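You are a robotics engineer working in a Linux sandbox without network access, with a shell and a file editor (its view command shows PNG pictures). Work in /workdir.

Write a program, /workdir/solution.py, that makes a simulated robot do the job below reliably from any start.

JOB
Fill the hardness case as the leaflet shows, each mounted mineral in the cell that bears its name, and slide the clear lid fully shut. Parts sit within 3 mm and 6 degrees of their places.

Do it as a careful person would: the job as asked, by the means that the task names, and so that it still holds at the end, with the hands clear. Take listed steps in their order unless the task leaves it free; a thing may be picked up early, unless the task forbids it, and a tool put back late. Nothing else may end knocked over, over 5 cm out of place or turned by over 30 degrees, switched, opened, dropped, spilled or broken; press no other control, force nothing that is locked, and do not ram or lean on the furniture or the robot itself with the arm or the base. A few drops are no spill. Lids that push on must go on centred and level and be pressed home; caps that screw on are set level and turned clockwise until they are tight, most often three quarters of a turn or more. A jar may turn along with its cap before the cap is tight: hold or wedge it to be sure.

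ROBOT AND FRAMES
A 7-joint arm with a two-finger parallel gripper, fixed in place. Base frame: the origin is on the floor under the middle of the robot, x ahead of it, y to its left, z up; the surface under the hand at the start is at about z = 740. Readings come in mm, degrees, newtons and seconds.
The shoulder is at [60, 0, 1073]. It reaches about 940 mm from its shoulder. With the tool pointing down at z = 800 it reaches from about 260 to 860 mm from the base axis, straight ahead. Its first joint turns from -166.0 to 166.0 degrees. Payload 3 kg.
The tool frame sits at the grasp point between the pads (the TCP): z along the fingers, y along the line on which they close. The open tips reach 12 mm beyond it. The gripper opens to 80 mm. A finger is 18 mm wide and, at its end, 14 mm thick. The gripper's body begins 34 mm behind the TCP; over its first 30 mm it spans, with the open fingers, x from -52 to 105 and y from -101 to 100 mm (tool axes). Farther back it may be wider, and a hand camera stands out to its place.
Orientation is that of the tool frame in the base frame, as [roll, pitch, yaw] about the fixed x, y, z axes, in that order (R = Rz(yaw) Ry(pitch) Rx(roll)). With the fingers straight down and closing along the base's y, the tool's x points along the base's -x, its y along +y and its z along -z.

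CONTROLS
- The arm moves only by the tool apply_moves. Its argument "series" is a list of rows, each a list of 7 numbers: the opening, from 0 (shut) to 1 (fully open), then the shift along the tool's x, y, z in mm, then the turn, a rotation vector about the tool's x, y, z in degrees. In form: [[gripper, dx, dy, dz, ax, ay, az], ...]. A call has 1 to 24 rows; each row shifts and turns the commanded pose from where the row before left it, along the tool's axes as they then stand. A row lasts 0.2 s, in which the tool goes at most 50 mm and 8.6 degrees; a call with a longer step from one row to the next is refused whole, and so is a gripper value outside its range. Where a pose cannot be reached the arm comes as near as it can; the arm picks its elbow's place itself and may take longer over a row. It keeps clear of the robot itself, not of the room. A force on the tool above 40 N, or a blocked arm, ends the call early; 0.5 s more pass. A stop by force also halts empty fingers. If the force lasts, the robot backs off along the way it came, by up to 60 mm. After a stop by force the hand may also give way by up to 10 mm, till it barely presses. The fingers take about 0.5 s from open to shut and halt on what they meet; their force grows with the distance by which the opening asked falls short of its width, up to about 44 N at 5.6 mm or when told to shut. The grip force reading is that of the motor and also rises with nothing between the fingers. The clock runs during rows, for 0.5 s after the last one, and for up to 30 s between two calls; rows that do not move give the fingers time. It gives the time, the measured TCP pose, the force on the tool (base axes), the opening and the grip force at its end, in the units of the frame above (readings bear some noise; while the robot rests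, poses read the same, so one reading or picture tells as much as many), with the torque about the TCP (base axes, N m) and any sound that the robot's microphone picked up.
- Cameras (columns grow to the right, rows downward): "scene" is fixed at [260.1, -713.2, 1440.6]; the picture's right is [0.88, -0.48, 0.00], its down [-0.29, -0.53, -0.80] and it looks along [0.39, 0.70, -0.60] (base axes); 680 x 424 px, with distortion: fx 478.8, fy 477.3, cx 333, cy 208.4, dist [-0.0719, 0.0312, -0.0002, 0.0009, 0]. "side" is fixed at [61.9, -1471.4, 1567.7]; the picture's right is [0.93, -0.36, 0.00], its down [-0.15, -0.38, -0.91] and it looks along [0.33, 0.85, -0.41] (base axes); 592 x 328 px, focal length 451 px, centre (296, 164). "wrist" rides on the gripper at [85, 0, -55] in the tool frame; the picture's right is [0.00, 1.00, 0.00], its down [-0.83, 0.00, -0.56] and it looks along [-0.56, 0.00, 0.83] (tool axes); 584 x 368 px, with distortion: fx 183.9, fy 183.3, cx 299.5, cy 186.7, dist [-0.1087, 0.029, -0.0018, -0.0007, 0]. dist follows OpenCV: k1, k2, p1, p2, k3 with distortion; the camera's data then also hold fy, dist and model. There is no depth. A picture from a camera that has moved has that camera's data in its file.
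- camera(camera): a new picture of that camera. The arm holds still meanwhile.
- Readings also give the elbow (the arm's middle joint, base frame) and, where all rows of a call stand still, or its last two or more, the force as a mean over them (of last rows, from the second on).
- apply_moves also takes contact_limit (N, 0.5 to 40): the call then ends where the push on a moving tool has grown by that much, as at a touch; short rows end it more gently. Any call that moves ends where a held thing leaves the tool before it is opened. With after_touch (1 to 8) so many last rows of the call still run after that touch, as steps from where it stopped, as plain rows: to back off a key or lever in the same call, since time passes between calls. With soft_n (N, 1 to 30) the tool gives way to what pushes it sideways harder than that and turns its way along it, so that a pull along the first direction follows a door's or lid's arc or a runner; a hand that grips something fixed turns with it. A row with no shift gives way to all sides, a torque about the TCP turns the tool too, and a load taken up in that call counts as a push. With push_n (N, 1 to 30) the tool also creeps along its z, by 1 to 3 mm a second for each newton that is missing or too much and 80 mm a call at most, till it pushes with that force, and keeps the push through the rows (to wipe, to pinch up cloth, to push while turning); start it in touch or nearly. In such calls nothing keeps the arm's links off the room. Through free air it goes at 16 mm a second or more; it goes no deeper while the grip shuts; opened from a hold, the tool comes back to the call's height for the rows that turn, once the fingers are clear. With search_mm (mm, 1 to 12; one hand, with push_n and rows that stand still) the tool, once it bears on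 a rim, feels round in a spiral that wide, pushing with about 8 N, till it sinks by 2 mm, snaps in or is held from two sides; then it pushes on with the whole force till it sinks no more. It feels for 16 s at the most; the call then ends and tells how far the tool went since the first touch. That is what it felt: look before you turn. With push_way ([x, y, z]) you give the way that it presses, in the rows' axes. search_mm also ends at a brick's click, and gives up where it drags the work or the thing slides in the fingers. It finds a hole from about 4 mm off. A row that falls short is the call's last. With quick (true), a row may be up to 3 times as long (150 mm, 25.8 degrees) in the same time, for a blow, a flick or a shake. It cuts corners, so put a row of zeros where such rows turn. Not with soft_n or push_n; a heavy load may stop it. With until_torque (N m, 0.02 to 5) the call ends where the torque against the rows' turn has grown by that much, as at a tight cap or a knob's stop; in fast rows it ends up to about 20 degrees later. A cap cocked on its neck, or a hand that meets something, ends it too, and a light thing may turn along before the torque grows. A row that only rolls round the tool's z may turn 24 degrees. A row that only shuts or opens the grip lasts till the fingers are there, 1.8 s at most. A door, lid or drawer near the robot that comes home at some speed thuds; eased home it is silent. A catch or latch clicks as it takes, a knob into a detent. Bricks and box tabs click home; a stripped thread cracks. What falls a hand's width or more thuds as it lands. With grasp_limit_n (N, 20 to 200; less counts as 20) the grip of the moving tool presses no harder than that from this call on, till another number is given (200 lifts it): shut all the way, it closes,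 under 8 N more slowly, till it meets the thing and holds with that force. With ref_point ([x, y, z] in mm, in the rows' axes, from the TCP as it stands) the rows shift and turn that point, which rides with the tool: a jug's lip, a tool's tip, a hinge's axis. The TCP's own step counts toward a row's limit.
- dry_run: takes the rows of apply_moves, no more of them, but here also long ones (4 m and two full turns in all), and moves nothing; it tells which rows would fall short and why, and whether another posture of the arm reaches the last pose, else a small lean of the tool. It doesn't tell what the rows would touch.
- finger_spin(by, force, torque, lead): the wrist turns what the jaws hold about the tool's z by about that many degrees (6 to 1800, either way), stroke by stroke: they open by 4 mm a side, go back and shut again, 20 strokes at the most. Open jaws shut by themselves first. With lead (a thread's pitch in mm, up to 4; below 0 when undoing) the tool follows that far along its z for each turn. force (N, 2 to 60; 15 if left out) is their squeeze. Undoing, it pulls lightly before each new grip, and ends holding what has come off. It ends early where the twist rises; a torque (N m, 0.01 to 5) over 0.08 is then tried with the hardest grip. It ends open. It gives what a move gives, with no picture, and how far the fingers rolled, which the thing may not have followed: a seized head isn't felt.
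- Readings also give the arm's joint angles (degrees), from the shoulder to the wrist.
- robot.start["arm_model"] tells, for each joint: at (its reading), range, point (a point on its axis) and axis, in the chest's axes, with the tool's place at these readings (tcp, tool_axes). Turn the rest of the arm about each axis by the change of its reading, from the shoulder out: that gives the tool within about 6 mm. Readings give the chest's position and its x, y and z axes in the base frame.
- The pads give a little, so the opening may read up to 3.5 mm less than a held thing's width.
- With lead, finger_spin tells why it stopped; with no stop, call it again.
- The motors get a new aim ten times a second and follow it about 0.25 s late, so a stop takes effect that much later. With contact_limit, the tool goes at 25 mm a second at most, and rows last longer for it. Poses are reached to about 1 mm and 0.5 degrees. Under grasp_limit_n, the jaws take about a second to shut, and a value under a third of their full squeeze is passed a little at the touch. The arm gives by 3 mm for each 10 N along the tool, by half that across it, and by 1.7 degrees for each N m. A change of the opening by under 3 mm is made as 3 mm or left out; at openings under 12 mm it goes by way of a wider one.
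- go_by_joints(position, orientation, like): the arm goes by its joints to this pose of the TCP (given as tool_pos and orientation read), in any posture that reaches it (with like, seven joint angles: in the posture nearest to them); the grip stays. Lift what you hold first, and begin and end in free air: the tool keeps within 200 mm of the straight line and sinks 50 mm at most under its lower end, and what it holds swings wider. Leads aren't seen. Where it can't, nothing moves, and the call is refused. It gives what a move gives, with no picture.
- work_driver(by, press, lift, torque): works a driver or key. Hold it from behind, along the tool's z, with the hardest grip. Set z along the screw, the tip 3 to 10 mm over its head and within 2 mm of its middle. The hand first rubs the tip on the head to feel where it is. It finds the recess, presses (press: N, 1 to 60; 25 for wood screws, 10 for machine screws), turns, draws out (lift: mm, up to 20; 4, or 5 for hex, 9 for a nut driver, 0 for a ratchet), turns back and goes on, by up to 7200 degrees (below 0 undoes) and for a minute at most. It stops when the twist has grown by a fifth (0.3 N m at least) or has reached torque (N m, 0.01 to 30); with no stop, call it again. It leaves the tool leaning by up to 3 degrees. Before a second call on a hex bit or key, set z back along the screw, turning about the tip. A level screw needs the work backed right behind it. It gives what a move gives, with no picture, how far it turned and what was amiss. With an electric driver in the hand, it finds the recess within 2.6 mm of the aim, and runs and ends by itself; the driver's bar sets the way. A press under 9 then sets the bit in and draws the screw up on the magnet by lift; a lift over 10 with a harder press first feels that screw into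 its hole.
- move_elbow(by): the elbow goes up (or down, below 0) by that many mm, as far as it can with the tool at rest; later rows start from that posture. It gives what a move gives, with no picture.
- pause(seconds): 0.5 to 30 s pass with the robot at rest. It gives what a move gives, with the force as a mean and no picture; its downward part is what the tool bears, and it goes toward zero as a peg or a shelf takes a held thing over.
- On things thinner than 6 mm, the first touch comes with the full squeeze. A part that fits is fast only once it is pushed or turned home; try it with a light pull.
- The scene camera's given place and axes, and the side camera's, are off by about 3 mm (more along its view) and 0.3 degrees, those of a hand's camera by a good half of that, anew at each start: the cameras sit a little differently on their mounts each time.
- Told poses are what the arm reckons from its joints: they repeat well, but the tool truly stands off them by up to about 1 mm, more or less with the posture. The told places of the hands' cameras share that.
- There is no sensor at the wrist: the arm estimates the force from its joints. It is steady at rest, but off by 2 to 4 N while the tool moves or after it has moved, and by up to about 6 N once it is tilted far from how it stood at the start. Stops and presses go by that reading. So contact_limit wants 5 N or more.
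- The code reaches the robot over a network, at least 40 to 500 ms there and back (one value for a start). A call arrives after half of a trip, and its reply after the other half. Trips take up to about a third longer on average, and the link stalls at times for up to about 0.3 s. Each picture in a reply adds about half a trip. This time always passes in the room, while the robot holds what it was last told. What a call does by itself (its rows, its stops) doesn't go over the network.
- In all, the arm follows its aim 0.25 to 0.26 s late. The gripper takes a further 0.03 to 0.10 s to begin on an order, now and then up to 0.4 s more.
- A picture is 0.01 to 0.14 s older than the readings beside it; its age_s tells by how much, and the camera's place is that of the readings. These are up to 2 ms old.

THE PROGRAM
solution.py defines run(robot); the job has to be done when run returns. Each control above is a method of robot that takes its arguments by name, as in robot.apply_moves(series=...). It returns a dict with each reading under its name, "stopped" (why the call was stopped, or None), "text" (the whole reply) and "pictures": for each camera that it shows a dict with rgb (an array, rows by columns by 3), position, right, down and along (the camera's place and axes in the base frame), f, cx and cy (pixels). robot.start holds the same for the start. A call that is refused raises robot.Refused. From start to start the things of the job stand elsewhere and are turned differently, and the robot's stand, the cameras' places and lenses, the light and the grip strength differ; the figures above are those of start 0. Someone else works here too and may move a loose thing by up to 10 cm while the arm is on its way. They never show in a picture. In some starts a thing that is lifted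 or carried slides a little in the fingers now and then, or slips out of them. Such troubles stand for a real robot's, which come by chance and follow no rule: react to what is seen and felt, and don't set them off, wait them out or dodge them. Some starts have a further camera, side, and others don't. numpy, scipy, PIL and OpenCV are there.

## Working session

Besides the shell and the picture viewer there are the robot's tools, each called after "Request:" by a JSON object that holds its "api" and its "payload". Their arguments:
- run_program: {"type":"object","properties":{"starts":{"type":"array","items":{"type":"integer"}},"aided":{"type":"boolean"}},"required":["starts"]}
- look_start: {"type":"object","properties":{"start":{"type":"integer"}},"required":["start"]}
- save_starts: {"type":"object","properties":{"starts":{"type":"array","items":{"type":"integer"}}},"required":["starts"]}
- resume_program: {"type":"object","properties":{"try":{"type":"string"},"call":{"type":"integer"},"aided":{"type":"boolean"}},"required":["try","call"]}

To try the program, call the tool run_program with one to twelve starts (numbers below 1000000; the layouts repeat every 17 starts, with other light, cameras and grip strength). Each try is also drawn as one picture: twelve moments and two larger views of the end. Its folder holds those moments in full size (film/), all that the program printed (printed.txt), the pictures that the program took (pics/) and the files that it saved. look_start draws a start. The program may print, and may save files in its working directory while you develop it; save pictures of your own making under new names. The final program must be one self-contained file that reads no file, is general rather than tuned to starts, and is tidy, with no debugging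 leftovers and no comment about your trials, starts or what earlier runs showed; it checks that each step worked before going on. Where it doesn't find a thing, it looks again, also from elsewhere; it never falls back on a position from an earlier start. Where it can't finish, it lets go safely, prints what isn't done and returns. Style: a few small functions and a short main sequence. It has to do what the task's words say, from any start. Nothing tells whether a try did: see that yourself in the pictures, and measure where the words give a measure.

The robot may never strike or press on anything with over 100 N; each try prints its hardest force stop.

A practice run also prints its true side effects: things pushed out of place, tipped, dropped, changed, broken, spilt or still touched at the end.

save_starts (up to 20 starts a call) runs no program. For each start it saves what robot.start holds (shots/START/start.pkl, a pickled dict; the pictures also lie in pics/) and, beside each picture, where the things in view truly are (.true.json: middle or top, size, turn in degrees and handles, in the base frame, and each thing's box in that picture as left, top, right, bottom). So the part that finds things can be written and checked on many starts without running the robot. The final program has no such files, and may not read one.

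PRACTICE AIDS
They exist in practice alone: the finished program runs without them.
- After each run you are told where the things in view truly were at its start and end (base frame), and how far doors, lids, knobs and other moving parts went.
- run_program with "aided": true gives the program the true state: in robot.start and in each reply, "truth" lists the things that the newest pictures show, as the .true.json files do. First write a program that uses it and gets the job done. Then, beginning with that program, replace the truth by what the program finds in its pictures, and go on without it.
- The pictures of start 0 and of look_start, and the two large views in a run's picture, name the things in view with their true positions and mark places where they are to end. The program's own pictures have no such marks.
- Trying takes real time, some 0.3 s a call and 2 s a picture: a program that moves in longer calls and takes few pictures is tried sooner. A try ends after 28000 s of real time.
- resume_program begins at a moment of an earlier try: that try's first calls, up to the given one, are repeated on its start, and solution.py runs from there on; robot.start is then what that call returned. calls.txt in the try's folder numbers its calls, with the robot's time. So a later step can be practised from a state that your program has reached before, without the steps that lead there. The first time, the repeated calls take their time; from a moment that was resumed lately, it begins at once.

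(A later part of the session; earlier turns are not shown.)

View /workdir/pics/f1.png

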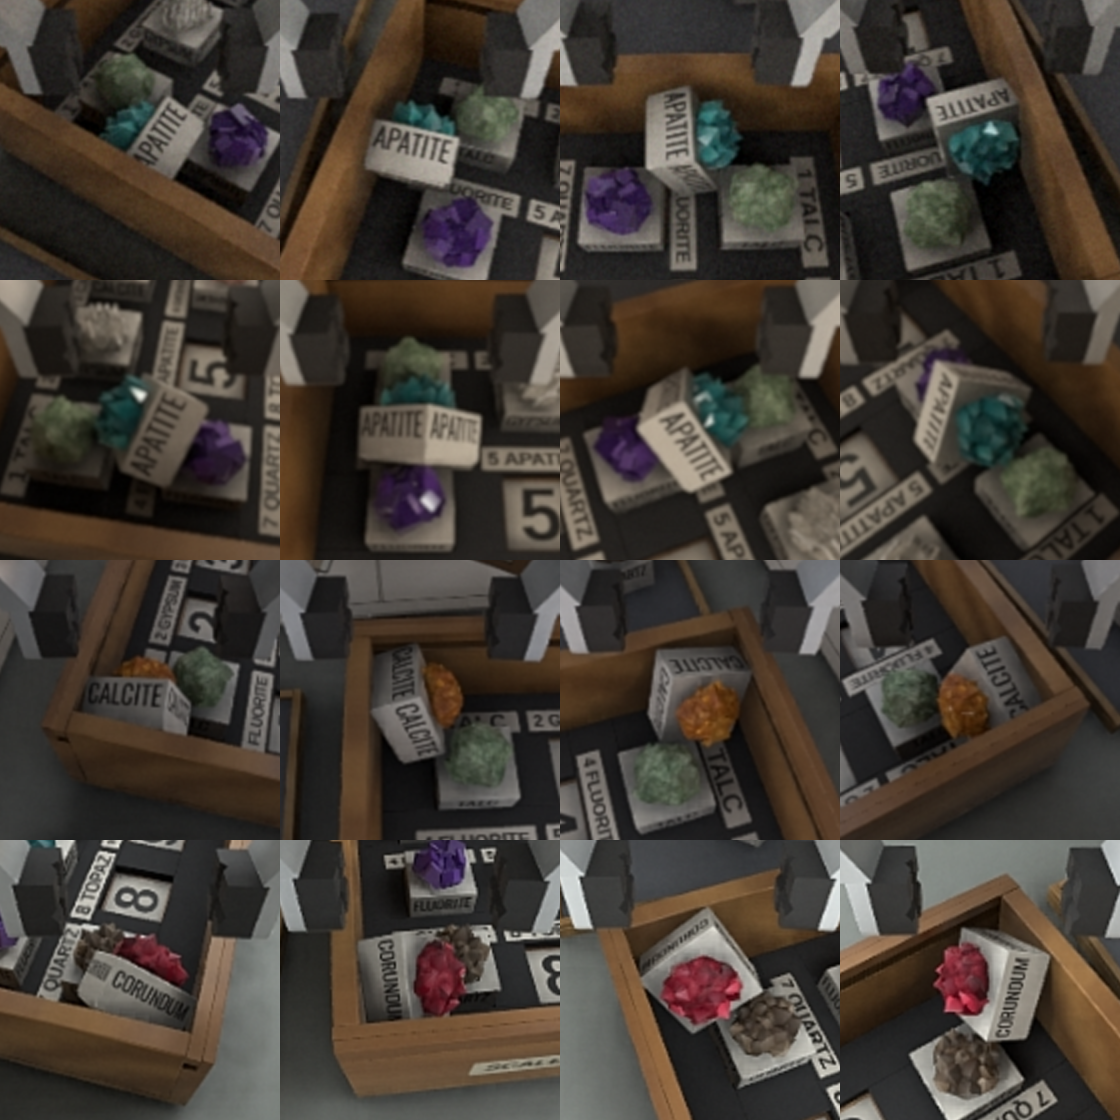

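```bash
cd /workdir/d && for r in 18 29 31; do echo == $r; grep "INJECT\|likely_blocks\|PRINT\|plan_grip\|set_aside \[" ../runs/015_start$r/dev.txt | sed 's/array(//g; s/np.float64//g; s/  */ /g' | cut -c1-170 | awk '/likely/{n++; if(n>3) next} /INJECT|plan_grip/{n=0} {print}' | head -48; done
```

```text
== 18
 41.7 plan_grip talc ([768.3, 429.1, 761.2, 28.9, -18. , 0. ]), [ -3.7, 0. , 11.4, 0. , -18. , -0. ])) 7.0 ([772.0, 431.0], [740.0, 778.0], 119.0, 0)
 70.4 set_aside [639.3 329.8 759.5 29.7 2. 0. ]
 81.5 plan_grip talc ([638.5, 329.1, 771.4, 30. , 0. , 0. ]), [-0., -0., 12., 0., 0., 0.])) 8.4 ([639.0, 329.0], [749.0, 787.0], 120.0, 0)
 99.1 INJECT talc [ 57.7 105.5 82.2] 0
 99.1 PRINT Trying again: injected
 116.6 likely_blocks ([ 626.6, 72. , 769.7, -142.7, 4. , -108.8]), (0.47)) ([523.5, 80.6, 766.4, -4.8, 0. , 0. ]), (0.34)) ([510.1, -28.5, 759. , 175.8, 0. , 0. ]), (0.29
 144.2 likely_blocks ([626.5, 72.3, 770.4, 119.3, 68.6, 174.2]), (0.49))
 144.2 plan_grip talc ([625.8, 72.5, 782.4, 124.6, 2.7, -2.1]), [-11. , 0. , -4.9, -0. , 66. , 180. ])) 4.2 ([631.0, 66.0], [744.0, 791.0], -59.0, 113)
 169.3 set_aside [459.3 229.8 759.5 29.9 -69.8 0. ]
 180.5 likely_blocks ([ 457. , 227.8, 756.1, -153.6, 89.1, -3. ]), (0.59)) ([516.6, 81.3, 757.3, -29.3, 44.8, 70.6]), (0.28)) ([605.1, 80.1, 758.6, -16.6, 21.1, -0.9]), (
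 207.4 likely_blocks ([ 457. , 227.9, 756.2, -147.1, 89. , 3.7]), (0.63))
 207.4 plan_grip talc ([449.9, 226.8, 765.8, 29.2, -35. , -12.1]), [ -9.5, -2.5, 6.9, 180. , 54. , -12. ])) 5.1 ([450.0, 224.0], [740.0, 774.0], -151.0, 90)
 222.6 PRINT Trying again: stopped in row 7: the held thing left the tool; the commanded pose is now the measured one
 240.6 likely_blocks ([405.3, 240.6, 756.2, 51.1, -0.3, 89.4]), (0.61)) ([602.6, 81.1, 759.2, -17.7, 26.5, 177.2]), (0.27)) ([509.3, 89.3, 758.3, -93.7, 22.6, 3.9]), (0.2
 268.0 likely_blocks ([405.3, 240.5, 756.2, 131.3, 89.5, 170.5]), (0.57))
 268.0 plan_grip talc ([411.5, 235.3, 765.1, -39.2, 42.5, 0.1]), [ -8.9, 0. , 8. , 0. , -48. , -0. ])) 10.1 ([412.0, 235.0], [740.0, 774.0], -129.0, 90)
 300.7 set_aside [459.3 269.8 753.4 34.1 12. 0. ]
 312.5 plan_grip talc ([459.6, 270.6, 762. , 34.3, 0. , 0. ]), [ 0., 0., 12., -0., 0., 0.])) 10.0 ([460.0, 270.0], [740.0, 778.0], -56.0, 0)
 327.7 PRINT Trying again: stopped in row 4: the held thing left the tool; the commanded pose is now the measured one
 346.2 plan_grip talc ([459.7, 271.5, 762.4, 35.7, 0. , 0. ]), [ 0., 0., 12., -0., 0., 0.])) 10.4 ([460.0, 272.0], [740.0, 778.0], -54.0, 0)
 367.1 PRINT Trying again: stopped in row 5: the held thing left the tool; the commanded pose is now the measured one
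 386.0 likely_blocks ([624.5, 67.5, 768. , -93. , 69.9, 2.6]), (0.57)) ([ 776.2, -6.1, 787.2, 6.3, 33.8, -178.3]), (0.41)) ([568.3, -34.9, 774.3, -2.1, 22.3, 68.6]), (0.2
 417.7 likely_blocks ([624.4, 67.3, 768.1, -93.9, 69.7, 1.2]), (0.55))
 417.7 plan_grip talc ([622.8, 64.2, 779.6, 85.1, -15.7, -6.4]), [ -9.7, -1.3, 7. , 180. , 54. , -6. ])) 2.8 ([624.0, 59.0], [750.0, 795.0], -95.0, 69)
 444.7 set_aside [459.3 229.8 752.9 29.9 -10.2 -0. ]
 456.3 plan_grip talc ([459.5, 229.2, 762.1, 117.8, 0. , 0. ]), [ 0., -0., 12., 90., 0., 0.])) 5.1 ([460.0, 229.0], [740.0, 778.0], -152.0, 0)
 491.5 plan_grip calcite ([573.8, 280.9, 770.5, 35.4, 0. , 0. ]), [-0., -0., 12., -0., 0., 0.])) 7.5 ([574.0, 281.0], [749.0, 782.0], -145.0, 0)
 503.4 INJECT calcite [-117.7 130.2 16.4] 0
 503.4 PRINT Trying again: injected
 521.1 plan_grip calcite ([457. , 159.7, 762.8, 102. , 0. , 0. ]), [ 0., -0., 12., 90., 0., 0.])) 6.2 ([457.0, 160.0], [740.0, 773.0], -168.0, 0)
 555.6 plan_grip gypsum ([539.9, 426. , 762.2, 83.1, 0. , 0. ]), [-0., -0., 12., 0., 0., 0.])) 8.2 ([541.0, 427.0], [740.0, 774.0], 83.0, 0)
 570.3 INJECT gypsum [ -6.2 129.3 26.3] 136
 570.3 PRINT Trying again: injected
 587.9 likely_blocks ([ 566.9, 153.3, 769.4, 94.4, 41.5, -179.9]), (0.64)) ([512.9, 90.2, 765. , -97.3, 39.1, 0.2]), (0.27)) ([575.2, 31.3, 775.5, -73.9, 74.3, 18.9]), (0
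 618.8 likely_blocks ([ 567.3, 153.3, 769.5, -174.7, 1. , -138.3]), (0.61))
 618.8 plan_grip gypsum ([567.2, 151.9, 781.5, 95.4, -6.3, -1.1]), [ 0. , -8.9, -8. , 90. , 48. , 180. ])) 4.5 ([568.0, 149.0], [742.0, 790.0], -86.0, 136)
 645.3 set_aside [459.3 229.8 757.4 29.9 -87.9 -0. ]
 656.7 likely_blocks ([ 460.4, 230. , 756.2, -168.1, 88.9, -18.2]), (0.58)) ([509.2, 112.6, 769.9, 174.6, 18.3, -3. ]), (0.39)) ([570.9, 98.2, 757.4, 52.8, 1.4, 10.4]), (
 686.6 likely_blocks ([460.4, 230. , 756.3, -60.1, 0.1, 88.8]), (0.59))
 686.6 plan_grip gypsum ([453.4, 228.8, 765.9, 29.8, -34.8, -11.9]), [ -2.5, 9.5, 6.9, 90. , 54. , -12. ])) 3.6 ([456.0, 227.0], [740.0, 774.0], -151.0, 90)
 718.2 set_aside [459.3 229.8 753. 29.9 -10.6 -0. ]
 729.4 plan_grip gypsum ([459.5, 229.9, 761.9, 115.6, 0. , 0. ]), [ 0., 0., 12., 90., 0., 0.])) 4.8 ([460.0, 230.0], [740.0, 774.0], 26.0, 0)
 763.8 plan_grip fluorite ([707.8, 204.2, 770. , 8.3, 0. , 0. ]), [ 0., 0., 12., 0., 0., 0.])) 7.1 ([708.0, 204.0], [749.0, 784.0], -81.0, 0)
 776.7 INJECT fluorite [ 69.6 126.2 23.5] 38
 776.7 PRINT Trying again: injected
 794.6 likely_blocks ([643.7, 143.5, 755.6, -98.4, 49.4, 5.3]), (0.34)) ([577.8, 77. , 762.3, -5.9, 0. , 0. ]), (0.31)) ([ 525.2, 86. , 759.3, 176.3, 0.1, -164.8]), (0.26
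 824.7 likely_blocks ([643.8, 143.3, 755.7, -97.9, 51. , 2.3]), (0.37))
 842.9 likely_blocks ([575.4, 79.6, 757.2, -57.8, 56.2, 61.8]), (0.23))
== 29
 44.0 plan_grip talc ([691.6, 156.6, 771.7, 89.1, 0. , 0. ]), [-0., 0., 12., 90., 0., 0.])) 8.7 ([692.0, 156.0], [749.0, 787.0], -1.0, 0)
 61.4 INJECT talc [ 25.4 134.5 22.7] 66
 61.4 PRINT Trying again: injected
 80.4 likely_blocks ([691.2, 86.9, 759.5, 93.6, 66.9, 1. ]), (0.55)) ([659.9, -87.4, 774.4, -0.3, 19. , 49.1]), (0.33)) ([614.4, 24.5, 760.8, 179.6, 12.1, 8.1]), (0.33))
 106.9 likely_blocks ([691.5, 75.8, 763.8, 2.2, -0.3, 15.9]), (0.41))
 126.5 likely_blocks
 478.6 plan_grip talc ([690.5, 95.4, 768.1, 92. , 43.1, -1. ]), [ -4.9, 0. , 11. , -0. , -24. , -0. ])) 8.9 ([691.0, 94.0], [740.0, 786.0], -88.0, 66)
 508.1 set_aside [459.3 139.9 750.1 19.3 0.2 0. ]
 520.9 plan_grip talc ([459.8, 140. , 762.4, 19.7, 0. , 0. ]), [ 0., -0., 12., -0., 0., 0.])) 10.4 ([460.0, 140.0], [740.0, 778.0], -161.0, 0)
 559.8 plan_grip calcite ([538. , 377.5, 762.3, 88.3, 0. , 0. ]), [ 0., 0., 12., 90., 0., 0.])) 10.3 ([539.0, 377.0], [740.0, 773.0], 178.0, 0)
 576.9 INJECT calcite [-20.1 126.2 16.5] 90
 576.9 PRINT Trying again: injected
 596.6 likely_blocks ([ 801.6, -53.4, 769.9, 35.8, 19.5, -140.9]), (0.62)) ([643.2, 84.4, 757.5, 26.1, 89.4, -58.7]), (0.45)) ([ 802.1, -20.3, 779.3, 63.6, 20.3, -135.3])
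 629.2 likely_blocks ([818.3, -38.6, 758.4, -0.8, 70.2, 12.7]), (0.3))
 648.7 likely_blocks ([643.3, 84.2, 757.2, 174.7, -0.1, 89.6]), (0.53))
 648.7 plan_grip calcite ([643.7, 89. , 768.2, 84.7, 23.6, 0.1]), [ -0. , 11. , 4.9, -90. , -66. , 0. ])) 4.6 ([645.0, 89.0], [740.0, 774.0], -97.0, 90)
 676.9 set_aside [459.3 139.9 756.5 19.3 26.1 0. ]
 690.5 plan_grip calcite ([459.4, 140.5, 762. , 19.8, 0. , 0. ]), [ 0., 0., 12., 0., 0., 0.])) 10.0 ([460.0, 140.0], [740.0, 773.0], 20.0, 0)
 728.9 plan_grip gypsum ([555.6, 144.5, 771.7, 101.1, 0. , 0. ]), [-0., 0., 12., 90., 0., 0.])) 8.7 ([556.0, 144.0], [749.0, 783.0], 101.0, 0)
 774.6 plan_grip fluorite ([528.9, 222.5, 771.8, 111.6, 0. , 0. ]), [ 0., -0., 12., 90., 0., 0.])) 8.8 ([530.0, 222.0], [749.0, 784.0], 22.0, 0)
 809.3 plan_grip orthoclase ([614.3, 218.7, 772.1, 43. , 0. , 0. ]), [ 0., 0., 12., 0., 0., 0.])) 9.1 ([615.0, 218.0], [749.0, 782.0], 43.0, 0)
 854.5 plan_grip apatite ([669.5, 319.6, 773. , 82.5, 0. , 0. ]), [ 0., 0., 12., 0., 0., 0.])) 10.0 ([671.0, 319.0], [749.0, 784.0], -97.0, 0)
 926.1 plan_grip quartz ([730.4, 210.4, 771.8, 43. , 0. , 0. ]), [-0., -0., 12., 0., 0., 0.])) 8.9 ([731.0, 210.0], [749.0, 783.0], -137.0, 0)
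 960.5 plan_grip corundum ([638.3, 387.9, 763.1, 71.9, 0. , 0. ]), [ 0., 0., 12., -0., 0., 0.])) 11.1 ([639.0, 388.0], [740.0, 775.0], 71.0, 0)
 977.0 INJECT corundum [-58.1 -67.6 28.8] 81
 977.0 PRINT Trying again: injected
 996.5 likely_blocks ([592. , -94.3, 768.5, -2.1, -0.6, 79.9]), (0.58)) ([ 722.7, -211.8, 788.3, 41.3, 29.6, -155.8]), (0.55)) ([ 706.5, -156.5, 775.2, -9.5, 72.8, -115.5
1029.5 likely_blocks ([592. , -94.4, 768.4, -90.2, 79.3, 1.4]), (0.61))
1029.5 plan_grip corundum ([593.1, -97.2, 780. , 88.5, -13.3, 5.7]), [-10.9, 1.3, 4.9, 180. , 66. , 6. ])) 2.1 ([592.0, -101.0], [750.0, 789.0], -2.0, 81)
1056.8 set_aside [639.3 160.5 764.6 15.5 -22.1 0. ]
1068.9 plan_grip corundum ([638.8, 161.8, 771.7, 22. , 0. , 0. ]), [-0., 0., 12., 0., 0., 0.])) 3.2 ([639.0, 162.0], [749.0, 784.0], -68.0, 0)
1107.2 plan_grip topaz ([536.9, 308.5, 773.2, 46.1, 0. , 0. ]), [ 0., 0., 12., -0., 0., 0.])) 10.2 ([538.0, 309.0], [749.0, 786.0], -134.0, 0)
1121.1 INJECT topaz [-94.2 184.4 27.7] 0
1121.1 PRINT Trying again: injected
1140.7 plan_grip topaz ([574.8, 153.2, 771.5, 84.1, 0. , 0. ]), [-0., -0., 12., 90., 0., 0.])) 8.5 ([576.0, 153.0], [749.0, 786.0], 174.0, 0)
1264.1 PRINT Done: all nine minerals sit in their cells and the lid is shut.
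== 31
 43.3 plan_grip talc ([661.1, 101.5, 771. , 123. , 0. , 0. ]), [ 0., 0., 12., 90., 0., 0.])) 7.7 ([661.0, 102.0], [749.0, 787.0], 123.0, 0)
 59.0 INJECT talc [ 4.7 135.9 31. ] 0
 59.0 PRINT Trying again: injected
 78.5 plan_grip talc ([691.7, 58.1, 774.3, 80.4, 0. , 0. ]), [-0., 0., 12., 0., 0., 0.])) 5.5 ([691.0, 58.0], [752.0, 790.0], 81.0, 0)
 112.3 plan_grip calcite ([622.5, 250.8, 770.6, 53.2, 0. , 0. ]), [ 0., 0., 12., 0., 0., 0.])) 7.8 ([622.0, 251.0], [749.0, 782.0], 53.0, 0)
 157.5 plan_grip gypsum ([710.5, 336. , 762.2, 97.3, 0. , 0. ]), [ 0., 0., 12., 90., 0., 0.])) 2.7 ([710.0, 336.0], [740.0, 774.0], 7.0, 0)
 173.8 INJECT gypsum [53.2 -1.5 25.2] 162
 173.8 PRINT Trying again: injected
 192.5 plan_grip gypsum ([748.2, -79.1, 781.4, 71.8, 0. , 0. ]), [ 0., 0., 12., 0., 0., 0.])) 2.8 ([748.0, -76.0], [743.0, 788.0], 72.0, 162)
 303.3 PRINT Trying again: the gypsum does not go into its cell
 322.9 set_aside [510.3 89.7 750.4 10.6 1.3 0. ]
 335.1 plan_grip gypsum ([509.9, 90.6, 772.3, 12.3, -10.4, -0. ]), [ 0., 0., 12., 0., 0., -0.])) 18.8 ([513.0, 91.0], [735.0, 775.0], 12.0, 168)
 451.6 PRINT Trying again: the gypsum does not go into its cell
 470.9 set_aside [510.3 89.7 750.6 10.9 1.9 0.1]
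 482.6 likely_blocks ([ 494.8, 89.7, 759.9, -163.9, 43.2, -171.5]), (0.68)) ([ 640. , -10.9, 780.7, -24.4, 39. , -130.6]), (0.32)) ([ 657.3, -21.3, 765.6, -177.9, 8.7, 4.
 514.2 likely_blocks ([ 495. , 89.7, 759.9, -163.2, 42.3, -170.5]), (0.68))
 514.2 plan_grip gypsum ([502.5, 92.3, 768.8, 4.3, 40.9, -9.3]), [ -11.9, -0. , -1.3, -180. , -84. , -180. ])) 9.8 ([499.0, 90.0], [730.0, 782.0], 17.0, 136)
 545.8 set_aside [510.3 89.7 759.7 11.3 56. 0. ]
 558.1 plan_grip gypsum ([492.3, 86. , 761.5, 101. , 0. , 0. ]), [ 0., 0., 12., 90., 0., 0.])) 9.5 ([492.0, 86.0], [740.0, 774.0], -169.0, 0)
 593.9 plan_grip fluorite ([732.6, 95.4, 770.8, 72.1, 0. , 0. ]), [ 0., 0., 12., -0., 0., 0.])) 7.9 ([732.0, 95.0], [749.0, 784.0], 73.0, 0)
 606.9 INJECT fluorite [ 4. 76.7 32.9] 0
 606.9 PRINT Trying again: injected
 625.6 likely_blocks ([ 837.2, -107.3, 778.6, -5.5, 39.1, -164.6]), (0.45)) ([694. , -0.7, 765.8, -0.2, 0. , 0. ]), (0.41)) ([ 847.2, -84.5, 780.8, -26.5, 41.5, -178.1]),
 655.7 likely_blocks ([859.7, -95.2, 772.6, 60.4, 22.6, 59.7]), (0.23))
 674.6 likely_blocks ([692.9, -21.6, 776.4, -93.8, 74.8, -1.9]), (0.26))
 674.6 plan_grip fluorite ([694. , -0.9, 778.1, 89.9, 0. , 0. ]), [ 0., 0., 12., 90., 0., 0.])) 2.0 ([694.0, -1.0], [756.0, 791.0], 0.0, 0)
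 709.2 plan_grip orthoclase ([599. , 171.2, 770.6, 44.6, 0. , 0. ]), [-0., 0., 12., 0., 0., 0.])) 7.6 ([598.0, 171.0], [749.0, 782.0], 135.0, 0)
 722.3 INJECT orthoclase [-41.5 71.5 33.1] 0
 722.3 PRINT Trying again: injected
 741.1 plan_grip orthoclase ([646. , -6.3, 777.8, 117.3, 0. , -6. ]), [-1.3, 4. , 11.9, 90. , 0. , -6. ])) 1.0 ([649.0, -9.0], [756.0, 789.0], 118.0, 0)
 776.1 plan_grip apatite ([569.1, 329.7, 761.8, 104.3, 0. , 0. ]), [ 0., 0., 12., 90., 0., 0.])) 9.8 ([569.0, 329.0], [740.0, 775.0], 105.0, 0)
 811.6 plan_grip quartz ([733.6, 189.1, 771.5, 26. , 0. , 0. ]), [ 0., 0., 12., 0., 0., 0.])) 8.6 ([733.0, 189.0], [749.0, 783.0], -154.0, 0)
 825.2 INJECT quartz [-58.5 59.6 30.1] 12
 825.2 PRINT Trying again: injected
 843.7 plan_grip quartz ([633.6, -22.8, 774.9, 2.9, -1.8, 7.1]), [ 0., 0., 12., 0., 0., -0.])) 0.8 ([633.0, -22.0], [750.0, 791.0], -176.0, 12)
 889.0 plan_grip corundum ([647.5, 338.5, 762.2, 53.1, 0. , 0. ]), [ 0., 0., 12., -0., 0., 0.])) 6.0 ([647.0, 338.0], [740.0, 775.0], -37.0, 0)
 905.0 INJECT corundum [-79.1 -20.2 33.1] 90
 905.0 PRINT Trying again: injected
 924.2 likely_blocks ([ 626.4, 33.3, 766.7, 179.5, 2.3, -104.2]), (0.6)) ([ 599.1, 36.3, 762.2, 171.2, 2.5, -109.5]), (0.52)) ([683.6, 35.9, 761.1, 85.2, 76. , 174.8]), (
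 956.6 likely_blocks ([ 644.3, 35.3, 760.4, 169.7, 35.6, -109. ]), (0.35))
 976.0 likely_blocks ([630.8, 31.7, 743. , -87.1, 16.3, 6. ]), (0.43))
1084.9 plan_grip corundum ([ 631.3, -116.4, 779.3, -49.9, 25. , -12.4]), [ -7.5, -2.5, -12.1, -0. , 66. , 168. ])) -0.5 ([617.0, -103.0], [756.0, 790.0], -66.0, 90)
1116.1 set_aside [630.3 129.6 768.4 12.8 -69.6 -0. ]
1128.2 likely_blocks ([ 624. , 130.1, 765. , -172.1, 89. , -2.1]), (0.63)) ([630.2, 36. , 756.1, -0.1, 1.9, 17. ]), (0.26)) ([655.3, 35.9, 754.2, -5.8, 17.4, 2.3]), (0.24
1160.9 likely_blocks ([ 624.2, 130.1, 765.3, -174.9, 89.3, -4.7]), (0.62))
1160.9 plan_grip corundum ([621.9, 129.7, 777.1, 9.7, -11.3, 0.1]), [-11.7, 0. , 2.5, 180. , 78. , 0. ])) 4.2 ([617.0, 129.0], [749.0, 783.0], 28.0, 90)
1189.7 set_aside [630.3 129.6 766.8 12.8 -34.1 0. ]
1201.9 plan_grip corundum ([640.1, 131.9, 770.8, 102.9, 0. , 0. ]), [ 0., -0., 12., 90., 0., 0.])) 7.9 ([640.0, 132.0], [749.0, 784.0], -167.0, 0)
```

```bash
cd /workdir; ls; ls d; wc -l d/main.py; sed -n 1,330p d/main.py
```

```text
d
pics
runs
shots
solution.py
start0
w
a.png
bias.py
build.sh
cand.pkl
dl.py
drops.py
ed.py
inject.py
lidonly.py
main.py
main_v1.py
o0
o1
s1.py
s10.py
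s2.out
s2.py
s3.py
s4.py
s5.py
s6.py
s7.py
s8.py
s9.py
tail.py
x1.py
989 d/main.py
"""Fills the hardness case with the nine mounted minerals and slides its clear lid shut.

Things are found by laying edge models over the wrist camera's pictures. Poses are 4 x 4 matrices (mm, degrees).
The hand's frame sits at the TCP with z up the fingers and x pointing away from the camera. The case's frame lies
on the table under its middle, with x toward the first row and the lid's slot at -y. A mount's frame is at the
middle of its block, the lid's on its pane under the knob, with x the way it slides.
"""
import contextlib
import itertools

import cv2
import numpy as np
from numpy.linalg import inv, norm
from scipy import ndimage
from scipy.optimize import least_squares
from scipy.spatial.transform import Rotation

TABLE = 740.
TRAVEL = TABLE + 102
SHOULDER = np.array([60, 0, 1073.])
EYE = np.array([-85, 0, 55.])
GREY, WOOD, GREEN = np.array([[1 / 3, 1 / 3, 1 / 3], [1.5, 0, -1.5], [-1, 2, -1]])

# Each mineral's colour against its white block (log red/green, log blue/green, log green), in the order of the cells.
TINTS = {'talc': (-.13, -.16, -.19), 'gypsum': (.01, 0, -.09), 'calcite': (.40, -.77, -.45),
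         'fluorite': (.32, .69, -1.15), 'apatite': (-.74, .08, -.54), 'orthoclase': (.28, -.06, -.42),
         'quartz': (.13, -.11, -.88), 'topaz': (.09, -.74, -.15), 'corundum': (.88, .22, -1.3)}
CELLS = {name: (58 * (1 - i // 3), 58 * (1 - i % 3), 20) for i, name in enumerate(TINTS)}
# Row by row as on the leaflet; the outer cells come first, as the hand leans over the middle to clear the walls.
ORDER = sorted(CELLS, key=lambda name: (-CELLS[name][0], CELLS[name][1] == 0))
LEANS = {58: 7, 0: 2, -58: -4}
BLOCK_WIDTH, KNOB_WIDTH, BLOCK_OPENING = 33, 23.5, 40
LID_SHUT, LID_LEVEL, KNOB_GRIP = -4, 57.2, 14.5
# The lid's way in, as its y in the case's frame and its height over the slot; the last stage presses it home.
LID_STAGES = [(-245, 30), (-222, 2.4), (-199, 2.4), (-186, .8), (-165, .2), (-90, .2), (LID_SHUT + 3, .2)]


class Setback(Exception):
    """A step didn't work out."""


def check(condition, trouble):
    if not condition:
        raise Setback(trouble)


# ---------------------------------------------------------------- geometry

def frame(x=0., y=0., z=0., yaw=0., pitch=0., roll=0.):
    pose = np.eye(4)
    pose[:3, :3] = Rotation.from_euler('xyz', [roll, pitch, yaw], degrees=True).as_matrix()
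    pose[:3, 3] = x, y, z
    return pose


def from_step(step):
    pose = frame(*step[:3])
    pose[:3, :3] = Rotation.from_rotvec(step[3:], degrees=True).as_matrix()
    return pose


def to_step(pose):
    return np.r_[pose[:3, 3], Rotation.from_matrix(pose[:3, :3]).as_rotvec(degrees=True)]


def apply(pose, points):
    return np.asarray(points, float) @ pose[:3, :3].T + pose[:3, 3]


def raised(pose, height):
    """The pose, lifted to at least that height."""
    return frame(z=max(0, height - pose[2, 3])) @ pose


def heading(pose):
    return np.degrees(np.arctan2(pose[1, 0], pose[0, 0]))


def bearing(pose):
    return np.degrees(np.arctan2(pose[1, 3], pose[0, 3] - SHOULDER[0]))


def tilt(pose):
    return np.degrees(np.arccos(np.clip(pose[2, 2], -1, 1)))


def apart(a, b):
    return norm(a[:3, 3] - b[:3, 3])


def boxes(pose, spans):
    """Solids from spans (x0, x1, y0, y1, z0, z1) in a frame."""
    into = inv(pose)
    return [(into, np.array(span[0::2], float), np.array(span[1::2], float)) for span in spans]


def hidden(eye, points, solids):
    covered = np.zeros(points.shape[:-1], bool)
    for into, low, high in solids:
        start = apply(into, eye)
        way = apply(into, points) - start + 1e-9
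        a, b = (low - start) / way, (high - start) / way
        enter, leave = np.minimum(a, b).max(-1), np.maximum(a, b).min(-1)
        covered |= (enter < leave) & (enter < 1) & (leave > 0)
    return covered


def clearance(points, solids):
    """The least distance from the points to the solids, below zero inside one."""
    into, low, high = map(np.array, zip(*solids))
    local = points @ into[:, :3, :3].transpose(0, 2, 1) + into[:, None, :3, 3]
    beyond = np.maximum(low[:, None] - local, local - high[:, None])
    return (norm(np.maximum(beyond, 0), axis=-1) + np.minimum(beyond.max(-1), 0)).min()


# ---------------------------------------------------------------- shapes

def edge(a, b, dark=(0, 0, 0), spacing=4., channel=GREY):
    """Samples of an edge: place, extent, the side that is darker (zero for either) and the colour mix to see it in."""
    a, b = np.array(a, float), np.array(b, float)
    count = max(1, round(norm(b - a) / spacing))
    points = a + (np.arange(count)[:, None] + .5) / count * (b - a)
    return np.stack(np.broadcast_arrays(points, (b - a) / count, np.array(dark, float), channel), 1)


def outline(x0, x1, y0, y1, z, dark=1, spacing=4., channel=GREY):
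    """A level rectangle that is darker outside (1), inside (-1) or on either side (0)."""
    return np.vstack([edge((x, y0, z), (x, y1, z), (out, 0, 0), spacing, channel) for x, out in ((x0, -dark), (x1, dark))] +
                     [edge((x0, y, z), (x1, y, z), (0, out, 0), spacing, channel) for y, out in ((y0, -dark), (y1, dark))])


def turned(edges, yaw):
    return np.concatenate([apply(frame(yaw=yaw), edges[:, :3]), edges[:, 3:]], 1)


def all_round(times, *edges):
    return np.vstack([turned(np.vstack(edges), 360 * k / times) for k in range(times)])


def ring(radius, z):
    return all_round(24, edge((radius, -1.5, z), (radius, 1.5, z), (1, 0, 0), 3, WOOD))


FLIP = frame(pitch=180)
WALLS = [(-108, -100.7, -108, 108, 1, 62.5), (100.7, 108, -108, 108, 1, 62.5),
         (-108, 108, 100.7, 108, 1, 62.5), (-108, 108, -108, -100.7, 1, 52.5), (-108, 108, -108, 108, 1, 15)]
BLOCK_BODY = [(-16.7, 16.7, -16.7, 16.7, -9.7, 9.2), (-12, 12, -12, 12, 9, 23)]
MOUNT_ROOM = [(-17.5, 17.5, -17.5, 17.5, -10, 10), (-14, 14, -14, 14, 10, 26)]
KNOB_BODY = [(-8, 8, -8, 8, 0, 17), (-10.5, 10.5, -4, 4, 0, 17), (-4, 4, -10.5, 10.5, 0, 17)]

LABELS = np.vstack([outline(x + 19.5, x + 31, y - 26.7, y + 26.7, 16) for x, y, _ in CELLS.values()])
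BLOCK_OUTLINE = all_round(4, edge((17, 17, -8), (17, 17, 8), (.7, .7, 0), 8),
                          *(edge((17, -15, 9.75 * up), (17, 15, 9.75 * up), (.7, 0, .7 * up), 7.5) for up in (-1, 1)))
BLOCK_TOP = outline(-17, 17, -17, 17, 9.5, 1, 5)
KNOB_TOP = ring(12, 17.6)
LEAFLET_FOOT = edge((0, -210, 1), (0, 210, 1), (-1, 0, 0))

# A model is a thing's edges and the boxes with which it hides them.
CASE = np.vstack([LABELS, outline(-100, 100, -100, 100, 16, -1)] +
                 [edge((x, -85, 62.7), (x, 95, 62.7)) for x in (-108.7, -100, 100, 108.7)] +
                 [edge((-95, y, z), (95, y, z)) for y, z in ((108.7, 62.7), (100, 62.7), (-100, 52.8), (-108.7, 52.8))]), WALLS
BOARD = np.vstack([outline(-130, 130, -125, 125, 12, 1, 4, WOOD), outline(-125, 125, -120, 120, 12, -1, 4, WOOD)]), []
MOUNT, TUMBLED_MOUNT = ((all_round(4, edge((17, -17, 9.5), (17, 17, 9.5), (lit, 0, 0), 3), edge((17, -17, -10), (17, 17, -10), spacing=3),
                                   edge((17, 17, -9), (17, 17, 9), spacing=3), edge((17, -13, 6.5), (17, 13, 6.5), (0, 0, -1), 6),
                                   edge((17, -13, -1.7), (17, 13, -1.7), (0, 0, 1), 6)), BLOCK_BODY) for lit in (1, 0))
HELD_MOUNT = np.vstack([edge((-16.4, -17, -10), (-16.4, 17, -10), (0, 0, -1), 2), edge((17.6, -17, 10), (17.6, 17, 10), (1, 0, 0), 2)] +
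                       [edge((-16.4, y, -9), (-16.4, y, 9), (0, y, 0), 2) for y in (-17, 17)] +
                       [edge((-16, y, 10), (16, y, 10), (0, y, 0), 2) for y in (-17, 17)]), BLOCK_BODY
KNOB = np.vstack([KNOB_TOP, ring(11.4, -.3)]), KNOB_BODY
PANE = outline(-103.75, 103.75, -103.75, 103.75, -.5, 1, 10, GREEN), KNOB_BODY


# Points on the blank parts of a block's faces, with each face's normal, and points within its mineral.
BLOCK_FACES = [(turn[:3, 0], apply(turn, [(17, y, z) for y in (-13, -6.5, 0, 6.5, 13) for z in (-7, -4.5)]))
               for turn in (frame(yaw=yaw) for yaw in range(0, 360, 90))]
BLOCK_FACES += [((0, 0, -1), [(x, y, -10) for x in (-13, -4, 4, 13) for y in (-13, -4, 4, 13)]),
                ((0, 0, 1), [(x * a, y * b, 9.5) for x in (-1, 1) for y in (-1, 1) for a, b in ((14, 14), (14.5, 11), (11, 14.5))])]
STONE = [(r * np.cos(a), r * np.sin(a), 15) for r in (2, 4.5, 7) for a in np.radians(np.arange(0, 360, 30))]


def yaws(first, last, step):
    return [frame(yaw=yaw) for yaw in np.arange(first, last + .1, step)]


def tumbles(*tilts):
    """The ways a block can lie at these tilts, about 15 degrees apart."""
    return [frame(yaw=yaw, pitch=pitch) @ spin for pitch in tilts for spin in yaws(0, 75, 15)
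            for yaw in np.arange(0, 360, 15 / (np.sin(np.radians(pitch)) + .01))]


def hand_spans(opening):
    """Boxes round the parts of the hand that the camera sees."""
    spans = [(-21, 25, -102, 102, 33, 100)]
    for inner, outer, low, high in ((-1, 17, -13, 7), (2, 22, 7, 17), (8, 28, 17, 34)):
        inner, outer = opening / 2 + inner, opening / 2 + outer
        spans += [(-11, 11, inner, outer, low, high), (-11, 11, -outer, -inner, low, high)]
    return spans


def hand_skin(opening):
    """Points on the fingers, the gripper's body and the camera."""
    heights = np.arange(-12, 34, 4)
    section = [(0, -12), (5, -12), (10, -12), *zip(np.interp(heights, (-12, 8, 24), (14.5, 17, 26.4)), heights)]
    fingers = [(x, side * (opening / 2 + y), z) for x in (-9, -3, 3, 9) for side in (-1, 1) for y, z in section]
    body = [(x, y, z) for x, z in ((-25, 46), (-18, 34), (0, 34), (18, 34), (25, 46)) for y in np.arange(-102, 103, 6)]
    profile = ((30, 47), (41, 47), (52, 47), (52, 84), (-60, 62), (-80, 56), (-95, 50), (-101, 58), (-107, 68), (-107, 90))
    return np.array(fingers + body + [(x, y, z) for x, z in profile for y in (-15, -5, 5, 15)], float)


# ---------------------------------------------------------------- seeing

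class View:
    """A picture from the wrist camera, with the hand's pose at the time."""

    def __init__(self, picture, hand, opening, camera_error):
        self.picture, self.hand = picture, hand
        self.rgb = cv2.GaussianBlur(picture['rgb'].astype(np.float32), (0, 0), .6)
        self.told = frame(*picture['position'])
        self.told[:3, :3] = Rotation.from_matrix(np.c_[picture['right'], picture['down'], picture['along']]).as_matrix()
        self.pose = self.told @ camera_error
        self.cover = boxes(hand, hand_spans(opening + 3))

    def pixels(self, points):
        lens = self.picture
        local = apply(inv(self.pose), points)
        x, y = np.moveaxis(local[..., :2] / np.maximum(local[..., 2:], 1), -1, 0)
        k1, k2, p1, p2, k3 = lens.get('dist', np.zeros(5))
        r = x * x + y * y
        gain = 1 + r * (k1 + r * (k2 + r * k3))
        x, y = x * gain + 2 * p1 * x * y + p2 * (r + 2 * x * x), y * gain + p1 * (r + 2 * y * y) + 2 * p2 * x * y
        return np.stack([lens['f'] * x + lens['cx'], lens.get('fy', lens['f']) * y + lens['cy']], -1) - .5

    def sees(self, points, solids=()):
        pixels = self.pixels(points)
        inside = ((pixels > 3) & (pixels < np.array(self.rgb.shape[1::-1]) - 4)).all(-1)
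        return inside & ~hidden(self.pose[:3, 3], points, self.cover + list(solids))

    def colours(self, pixels):
        grid = pixels.reshape(len(pixels), -1, 2).astype(np.float32)
        return cv2.remap(self.rgb, grid, None, cv2.INTER_LINEAR, borderMode=cv2.BORDER_REPLICATE).reshape(*pixels.shape[:-1], 3)


def edge_profiles(view, edges, pose, solids, offsets, faint):
    """How edge-like the picture is across each visible sample, and how a change of pose shifts the sample."""
    edges = edges[view.sees(apply(pose, edges[:, 0]), solids)]
    if not len(edges):
        return np.zeros((0, len(offsets))), np.zeros((0, 6))
    points, extent, dark, channel = edges.transpose(1, 0, 2)
    pixels = view.pixels(apply(pose, points))
    along = view.pixels(apply(pose, points + extent / 2)) - view.pixels(apply(pose, points - extent / 2))
    across = along[:, ::-1] * [1, -1] / (norm(along, axis=1, keepdims=True) + 1e-9)
    slope = np.stack([((view.pixels(apply(pose, points + .1 * axis)) - pixels) * across).sum(-1) * 10 for axis in np.eye(3)], -1)
    strip = np.arange(offsets[0] - 1, offsets[-1] + 1.1, .5)[:, None] * across[:, None]
    rgb = np.mean([view.colours((pixels + k * along)[:, None] + strip) for k in (-.4, -.2, 0, .2, .4)], 0)
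    fall = (rgb[:, :-4] - rgb[:, 4:]) / (rgb.mean((1, 2), keepdims=True) + 20)
    side = np.sign((slope * dark).sum(-1))[:, None]
    strength = np.where(side == 0, np.sqrt((fall ** 2).mean(-1)), np.maximum((fall * channel[:, None]).sum(-1) * side, 0))
    ridge = np.maximum(strength - .85 * cv2.dilate(strength, np.ones((1, 5))), 0) / .15
    ridge[:, [0, -1]] = 0
    return ridge / (strength + faint), np.c_[slope, np.radians(np.cross(points, slope))]


def fit(model, guess, views, spread, solids=(), faint=.06):
    """The pose about `spread` from the guess that lays a model on the pictures, and the share of its edges seen there."""
    pose, spread = guess, np.array(spread, float)
    draws = np.random.default_rng(0).uniform(-1, 1, (1500, 6)) * spread * np.linspace(0, 1, 1500)[:, None] ** .3
    for reach in (24, 4, 3):
        offsets = np.arange(-reach, reach + .1, .5)
        found = [edge_profiles(view, model[0], pose, boxes(pose, model[1]) + list(solids), offsets, faint) for view in views]
        profile, slope = map(np.vstack, zip(*found))
        if len(profile) < 12:
            return guess, 0.
        step, so_far = np.zeros(6), to_step(inv(guess) @ pose)
        if pose is guess:
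            hits = np.clip((slope @ draws.T + reach) * 2 + .5, 0, len(offsets) - 1).astype(int)
            step = draws[np.take_along_axis(cv2.GaussianBlur(profile, (13, 1), 2.5), hits, 1).sum(0).argmax()]
        for width in (2, 1.5, 1.2, 1, 1, 1)[0 if pose is guess else 2:]:
            weight = profile * np.exp(-.5 * ((offsets - (slope @ step)[:, None]) / width) ** 2)
            mass = weight.sum(1)
            aim, trust = weight @ offsets / (mass + 1e-9), mass ** 2 / (mass ** 2 + .5)
            step = np.linalg.solve(slope.T * trust @ slope + np.diag(4 / spread ** 2), slope.T * trust @ aim - 4 * so_far / spread ** 2)
        pose = pose @ from_step(step)
    return pose, trust.mean()


def best(fits):
    return max(fits, key=lambda found: found[1])


def shading(views, grid, channel, solids, faint):
    """At each point of a grid, the way in which the pictures grow darker; the nearer cameras count for more."""
    falls, weights = 0, 1e-6
    for view in views:
        rgb = view.colours(view.pixels(grid))
        fall = -np.array(np.gradient(ndimage.gaussian_filter(rgb @ channel, (.6, .6, 0))))
        fall /= ndimage.uniform_filter(rgb.mean(-1), (5, 5, 1)) + 20
        coarse = grid[::3, ::3, ::3]
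        weight = view.sees(coarse, solids) * (300 / norm(coarse - view.pose[:3, 3], axis=-1)) ** 4
        weight = np.kron(weight, np.ones((3, 3, 3)))[tuple(map(slice, grid.shape[:3]))]
        falls, weights = falls + fall / (norm(fall, axis=0) + faint) * weight, weights + weight
    return np.ascontiguousarray(np.moveaxis(falls / weights, 3, 1), np.float32)


def scan(edges, views, centre, size, heights, turns, solids=(), count=1, cell=2., faint=.05):
    """The likeliest poses of an outline up to `size` (x, y) from a centre, between two heights over the table, with their scores."""
    samples = np.array([apply(turn, edges[:, [0, 2]]) for turn in turns])
    steps = np.rint(samples[:, :, 0] / cell).astype(int)
    low, high = steps.min((0, 1)) - 1, steps.max((0, 1)) + 1
    corner = np.r_[centre[:2, 3] - size, TABLE + heights[0]]
    nx, ny, nz = shape = (np.r_[2 * np.array(size), np.diff(heights)] / cell + 1).astype(int)
    grid = corner + cell * np.moveaxis(np.mgrid[tuple(map(slice, low, shape + high))], 0, -1)
    falls = shading(views, grid, edges[0, 3], solids, faint)
    top, which = np.full((nz, nx, ny), -1, np.float32), np.zeros((nz, nx, ny), int)
    for k, (darks, offsets) in enumerate(zip(samples[:, :, 1], steps - low)):
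        shown = np.clip(1.2 * darks[:, 2] + .7, 0, 1)
        darks, group = np.unique((darks * shown[:, None] / shown.sum()).round(6), axis=0, return_inverse=True)
        score = np.zeros_like(top)
        for n in np.flatnonzero(darks.any(1)):
            flux = np.tensordot(darks[n].astype(np.float32), falls, 1)
            for i, j, h in offsets[group.ravel() == n]:
                score += flux[h:h + nz, i:i + nx, j:j + ny]
        which[score > top] = k
        np.maximum(top, score, out=top)
    places = corner + cell * np.moveaxis(np.mgrid[:nz, :nx, :ny][[1, 2, 0]], 0, -1)
    for into, near, far in solids:
        top[(abs(apply(into, places) - (near + far) / 2) < (far - near) / 2 + 3).all(-1)] = -1
    found, gap = [], int(20 / cell)
    for _ in range(count):
        h, i, j = np.unravel_index(top.argmax(), top.shape)
        found.append((frame(*places[h, i, j]) @ turns[which[h, i, j]], top[h, i, j]))
```

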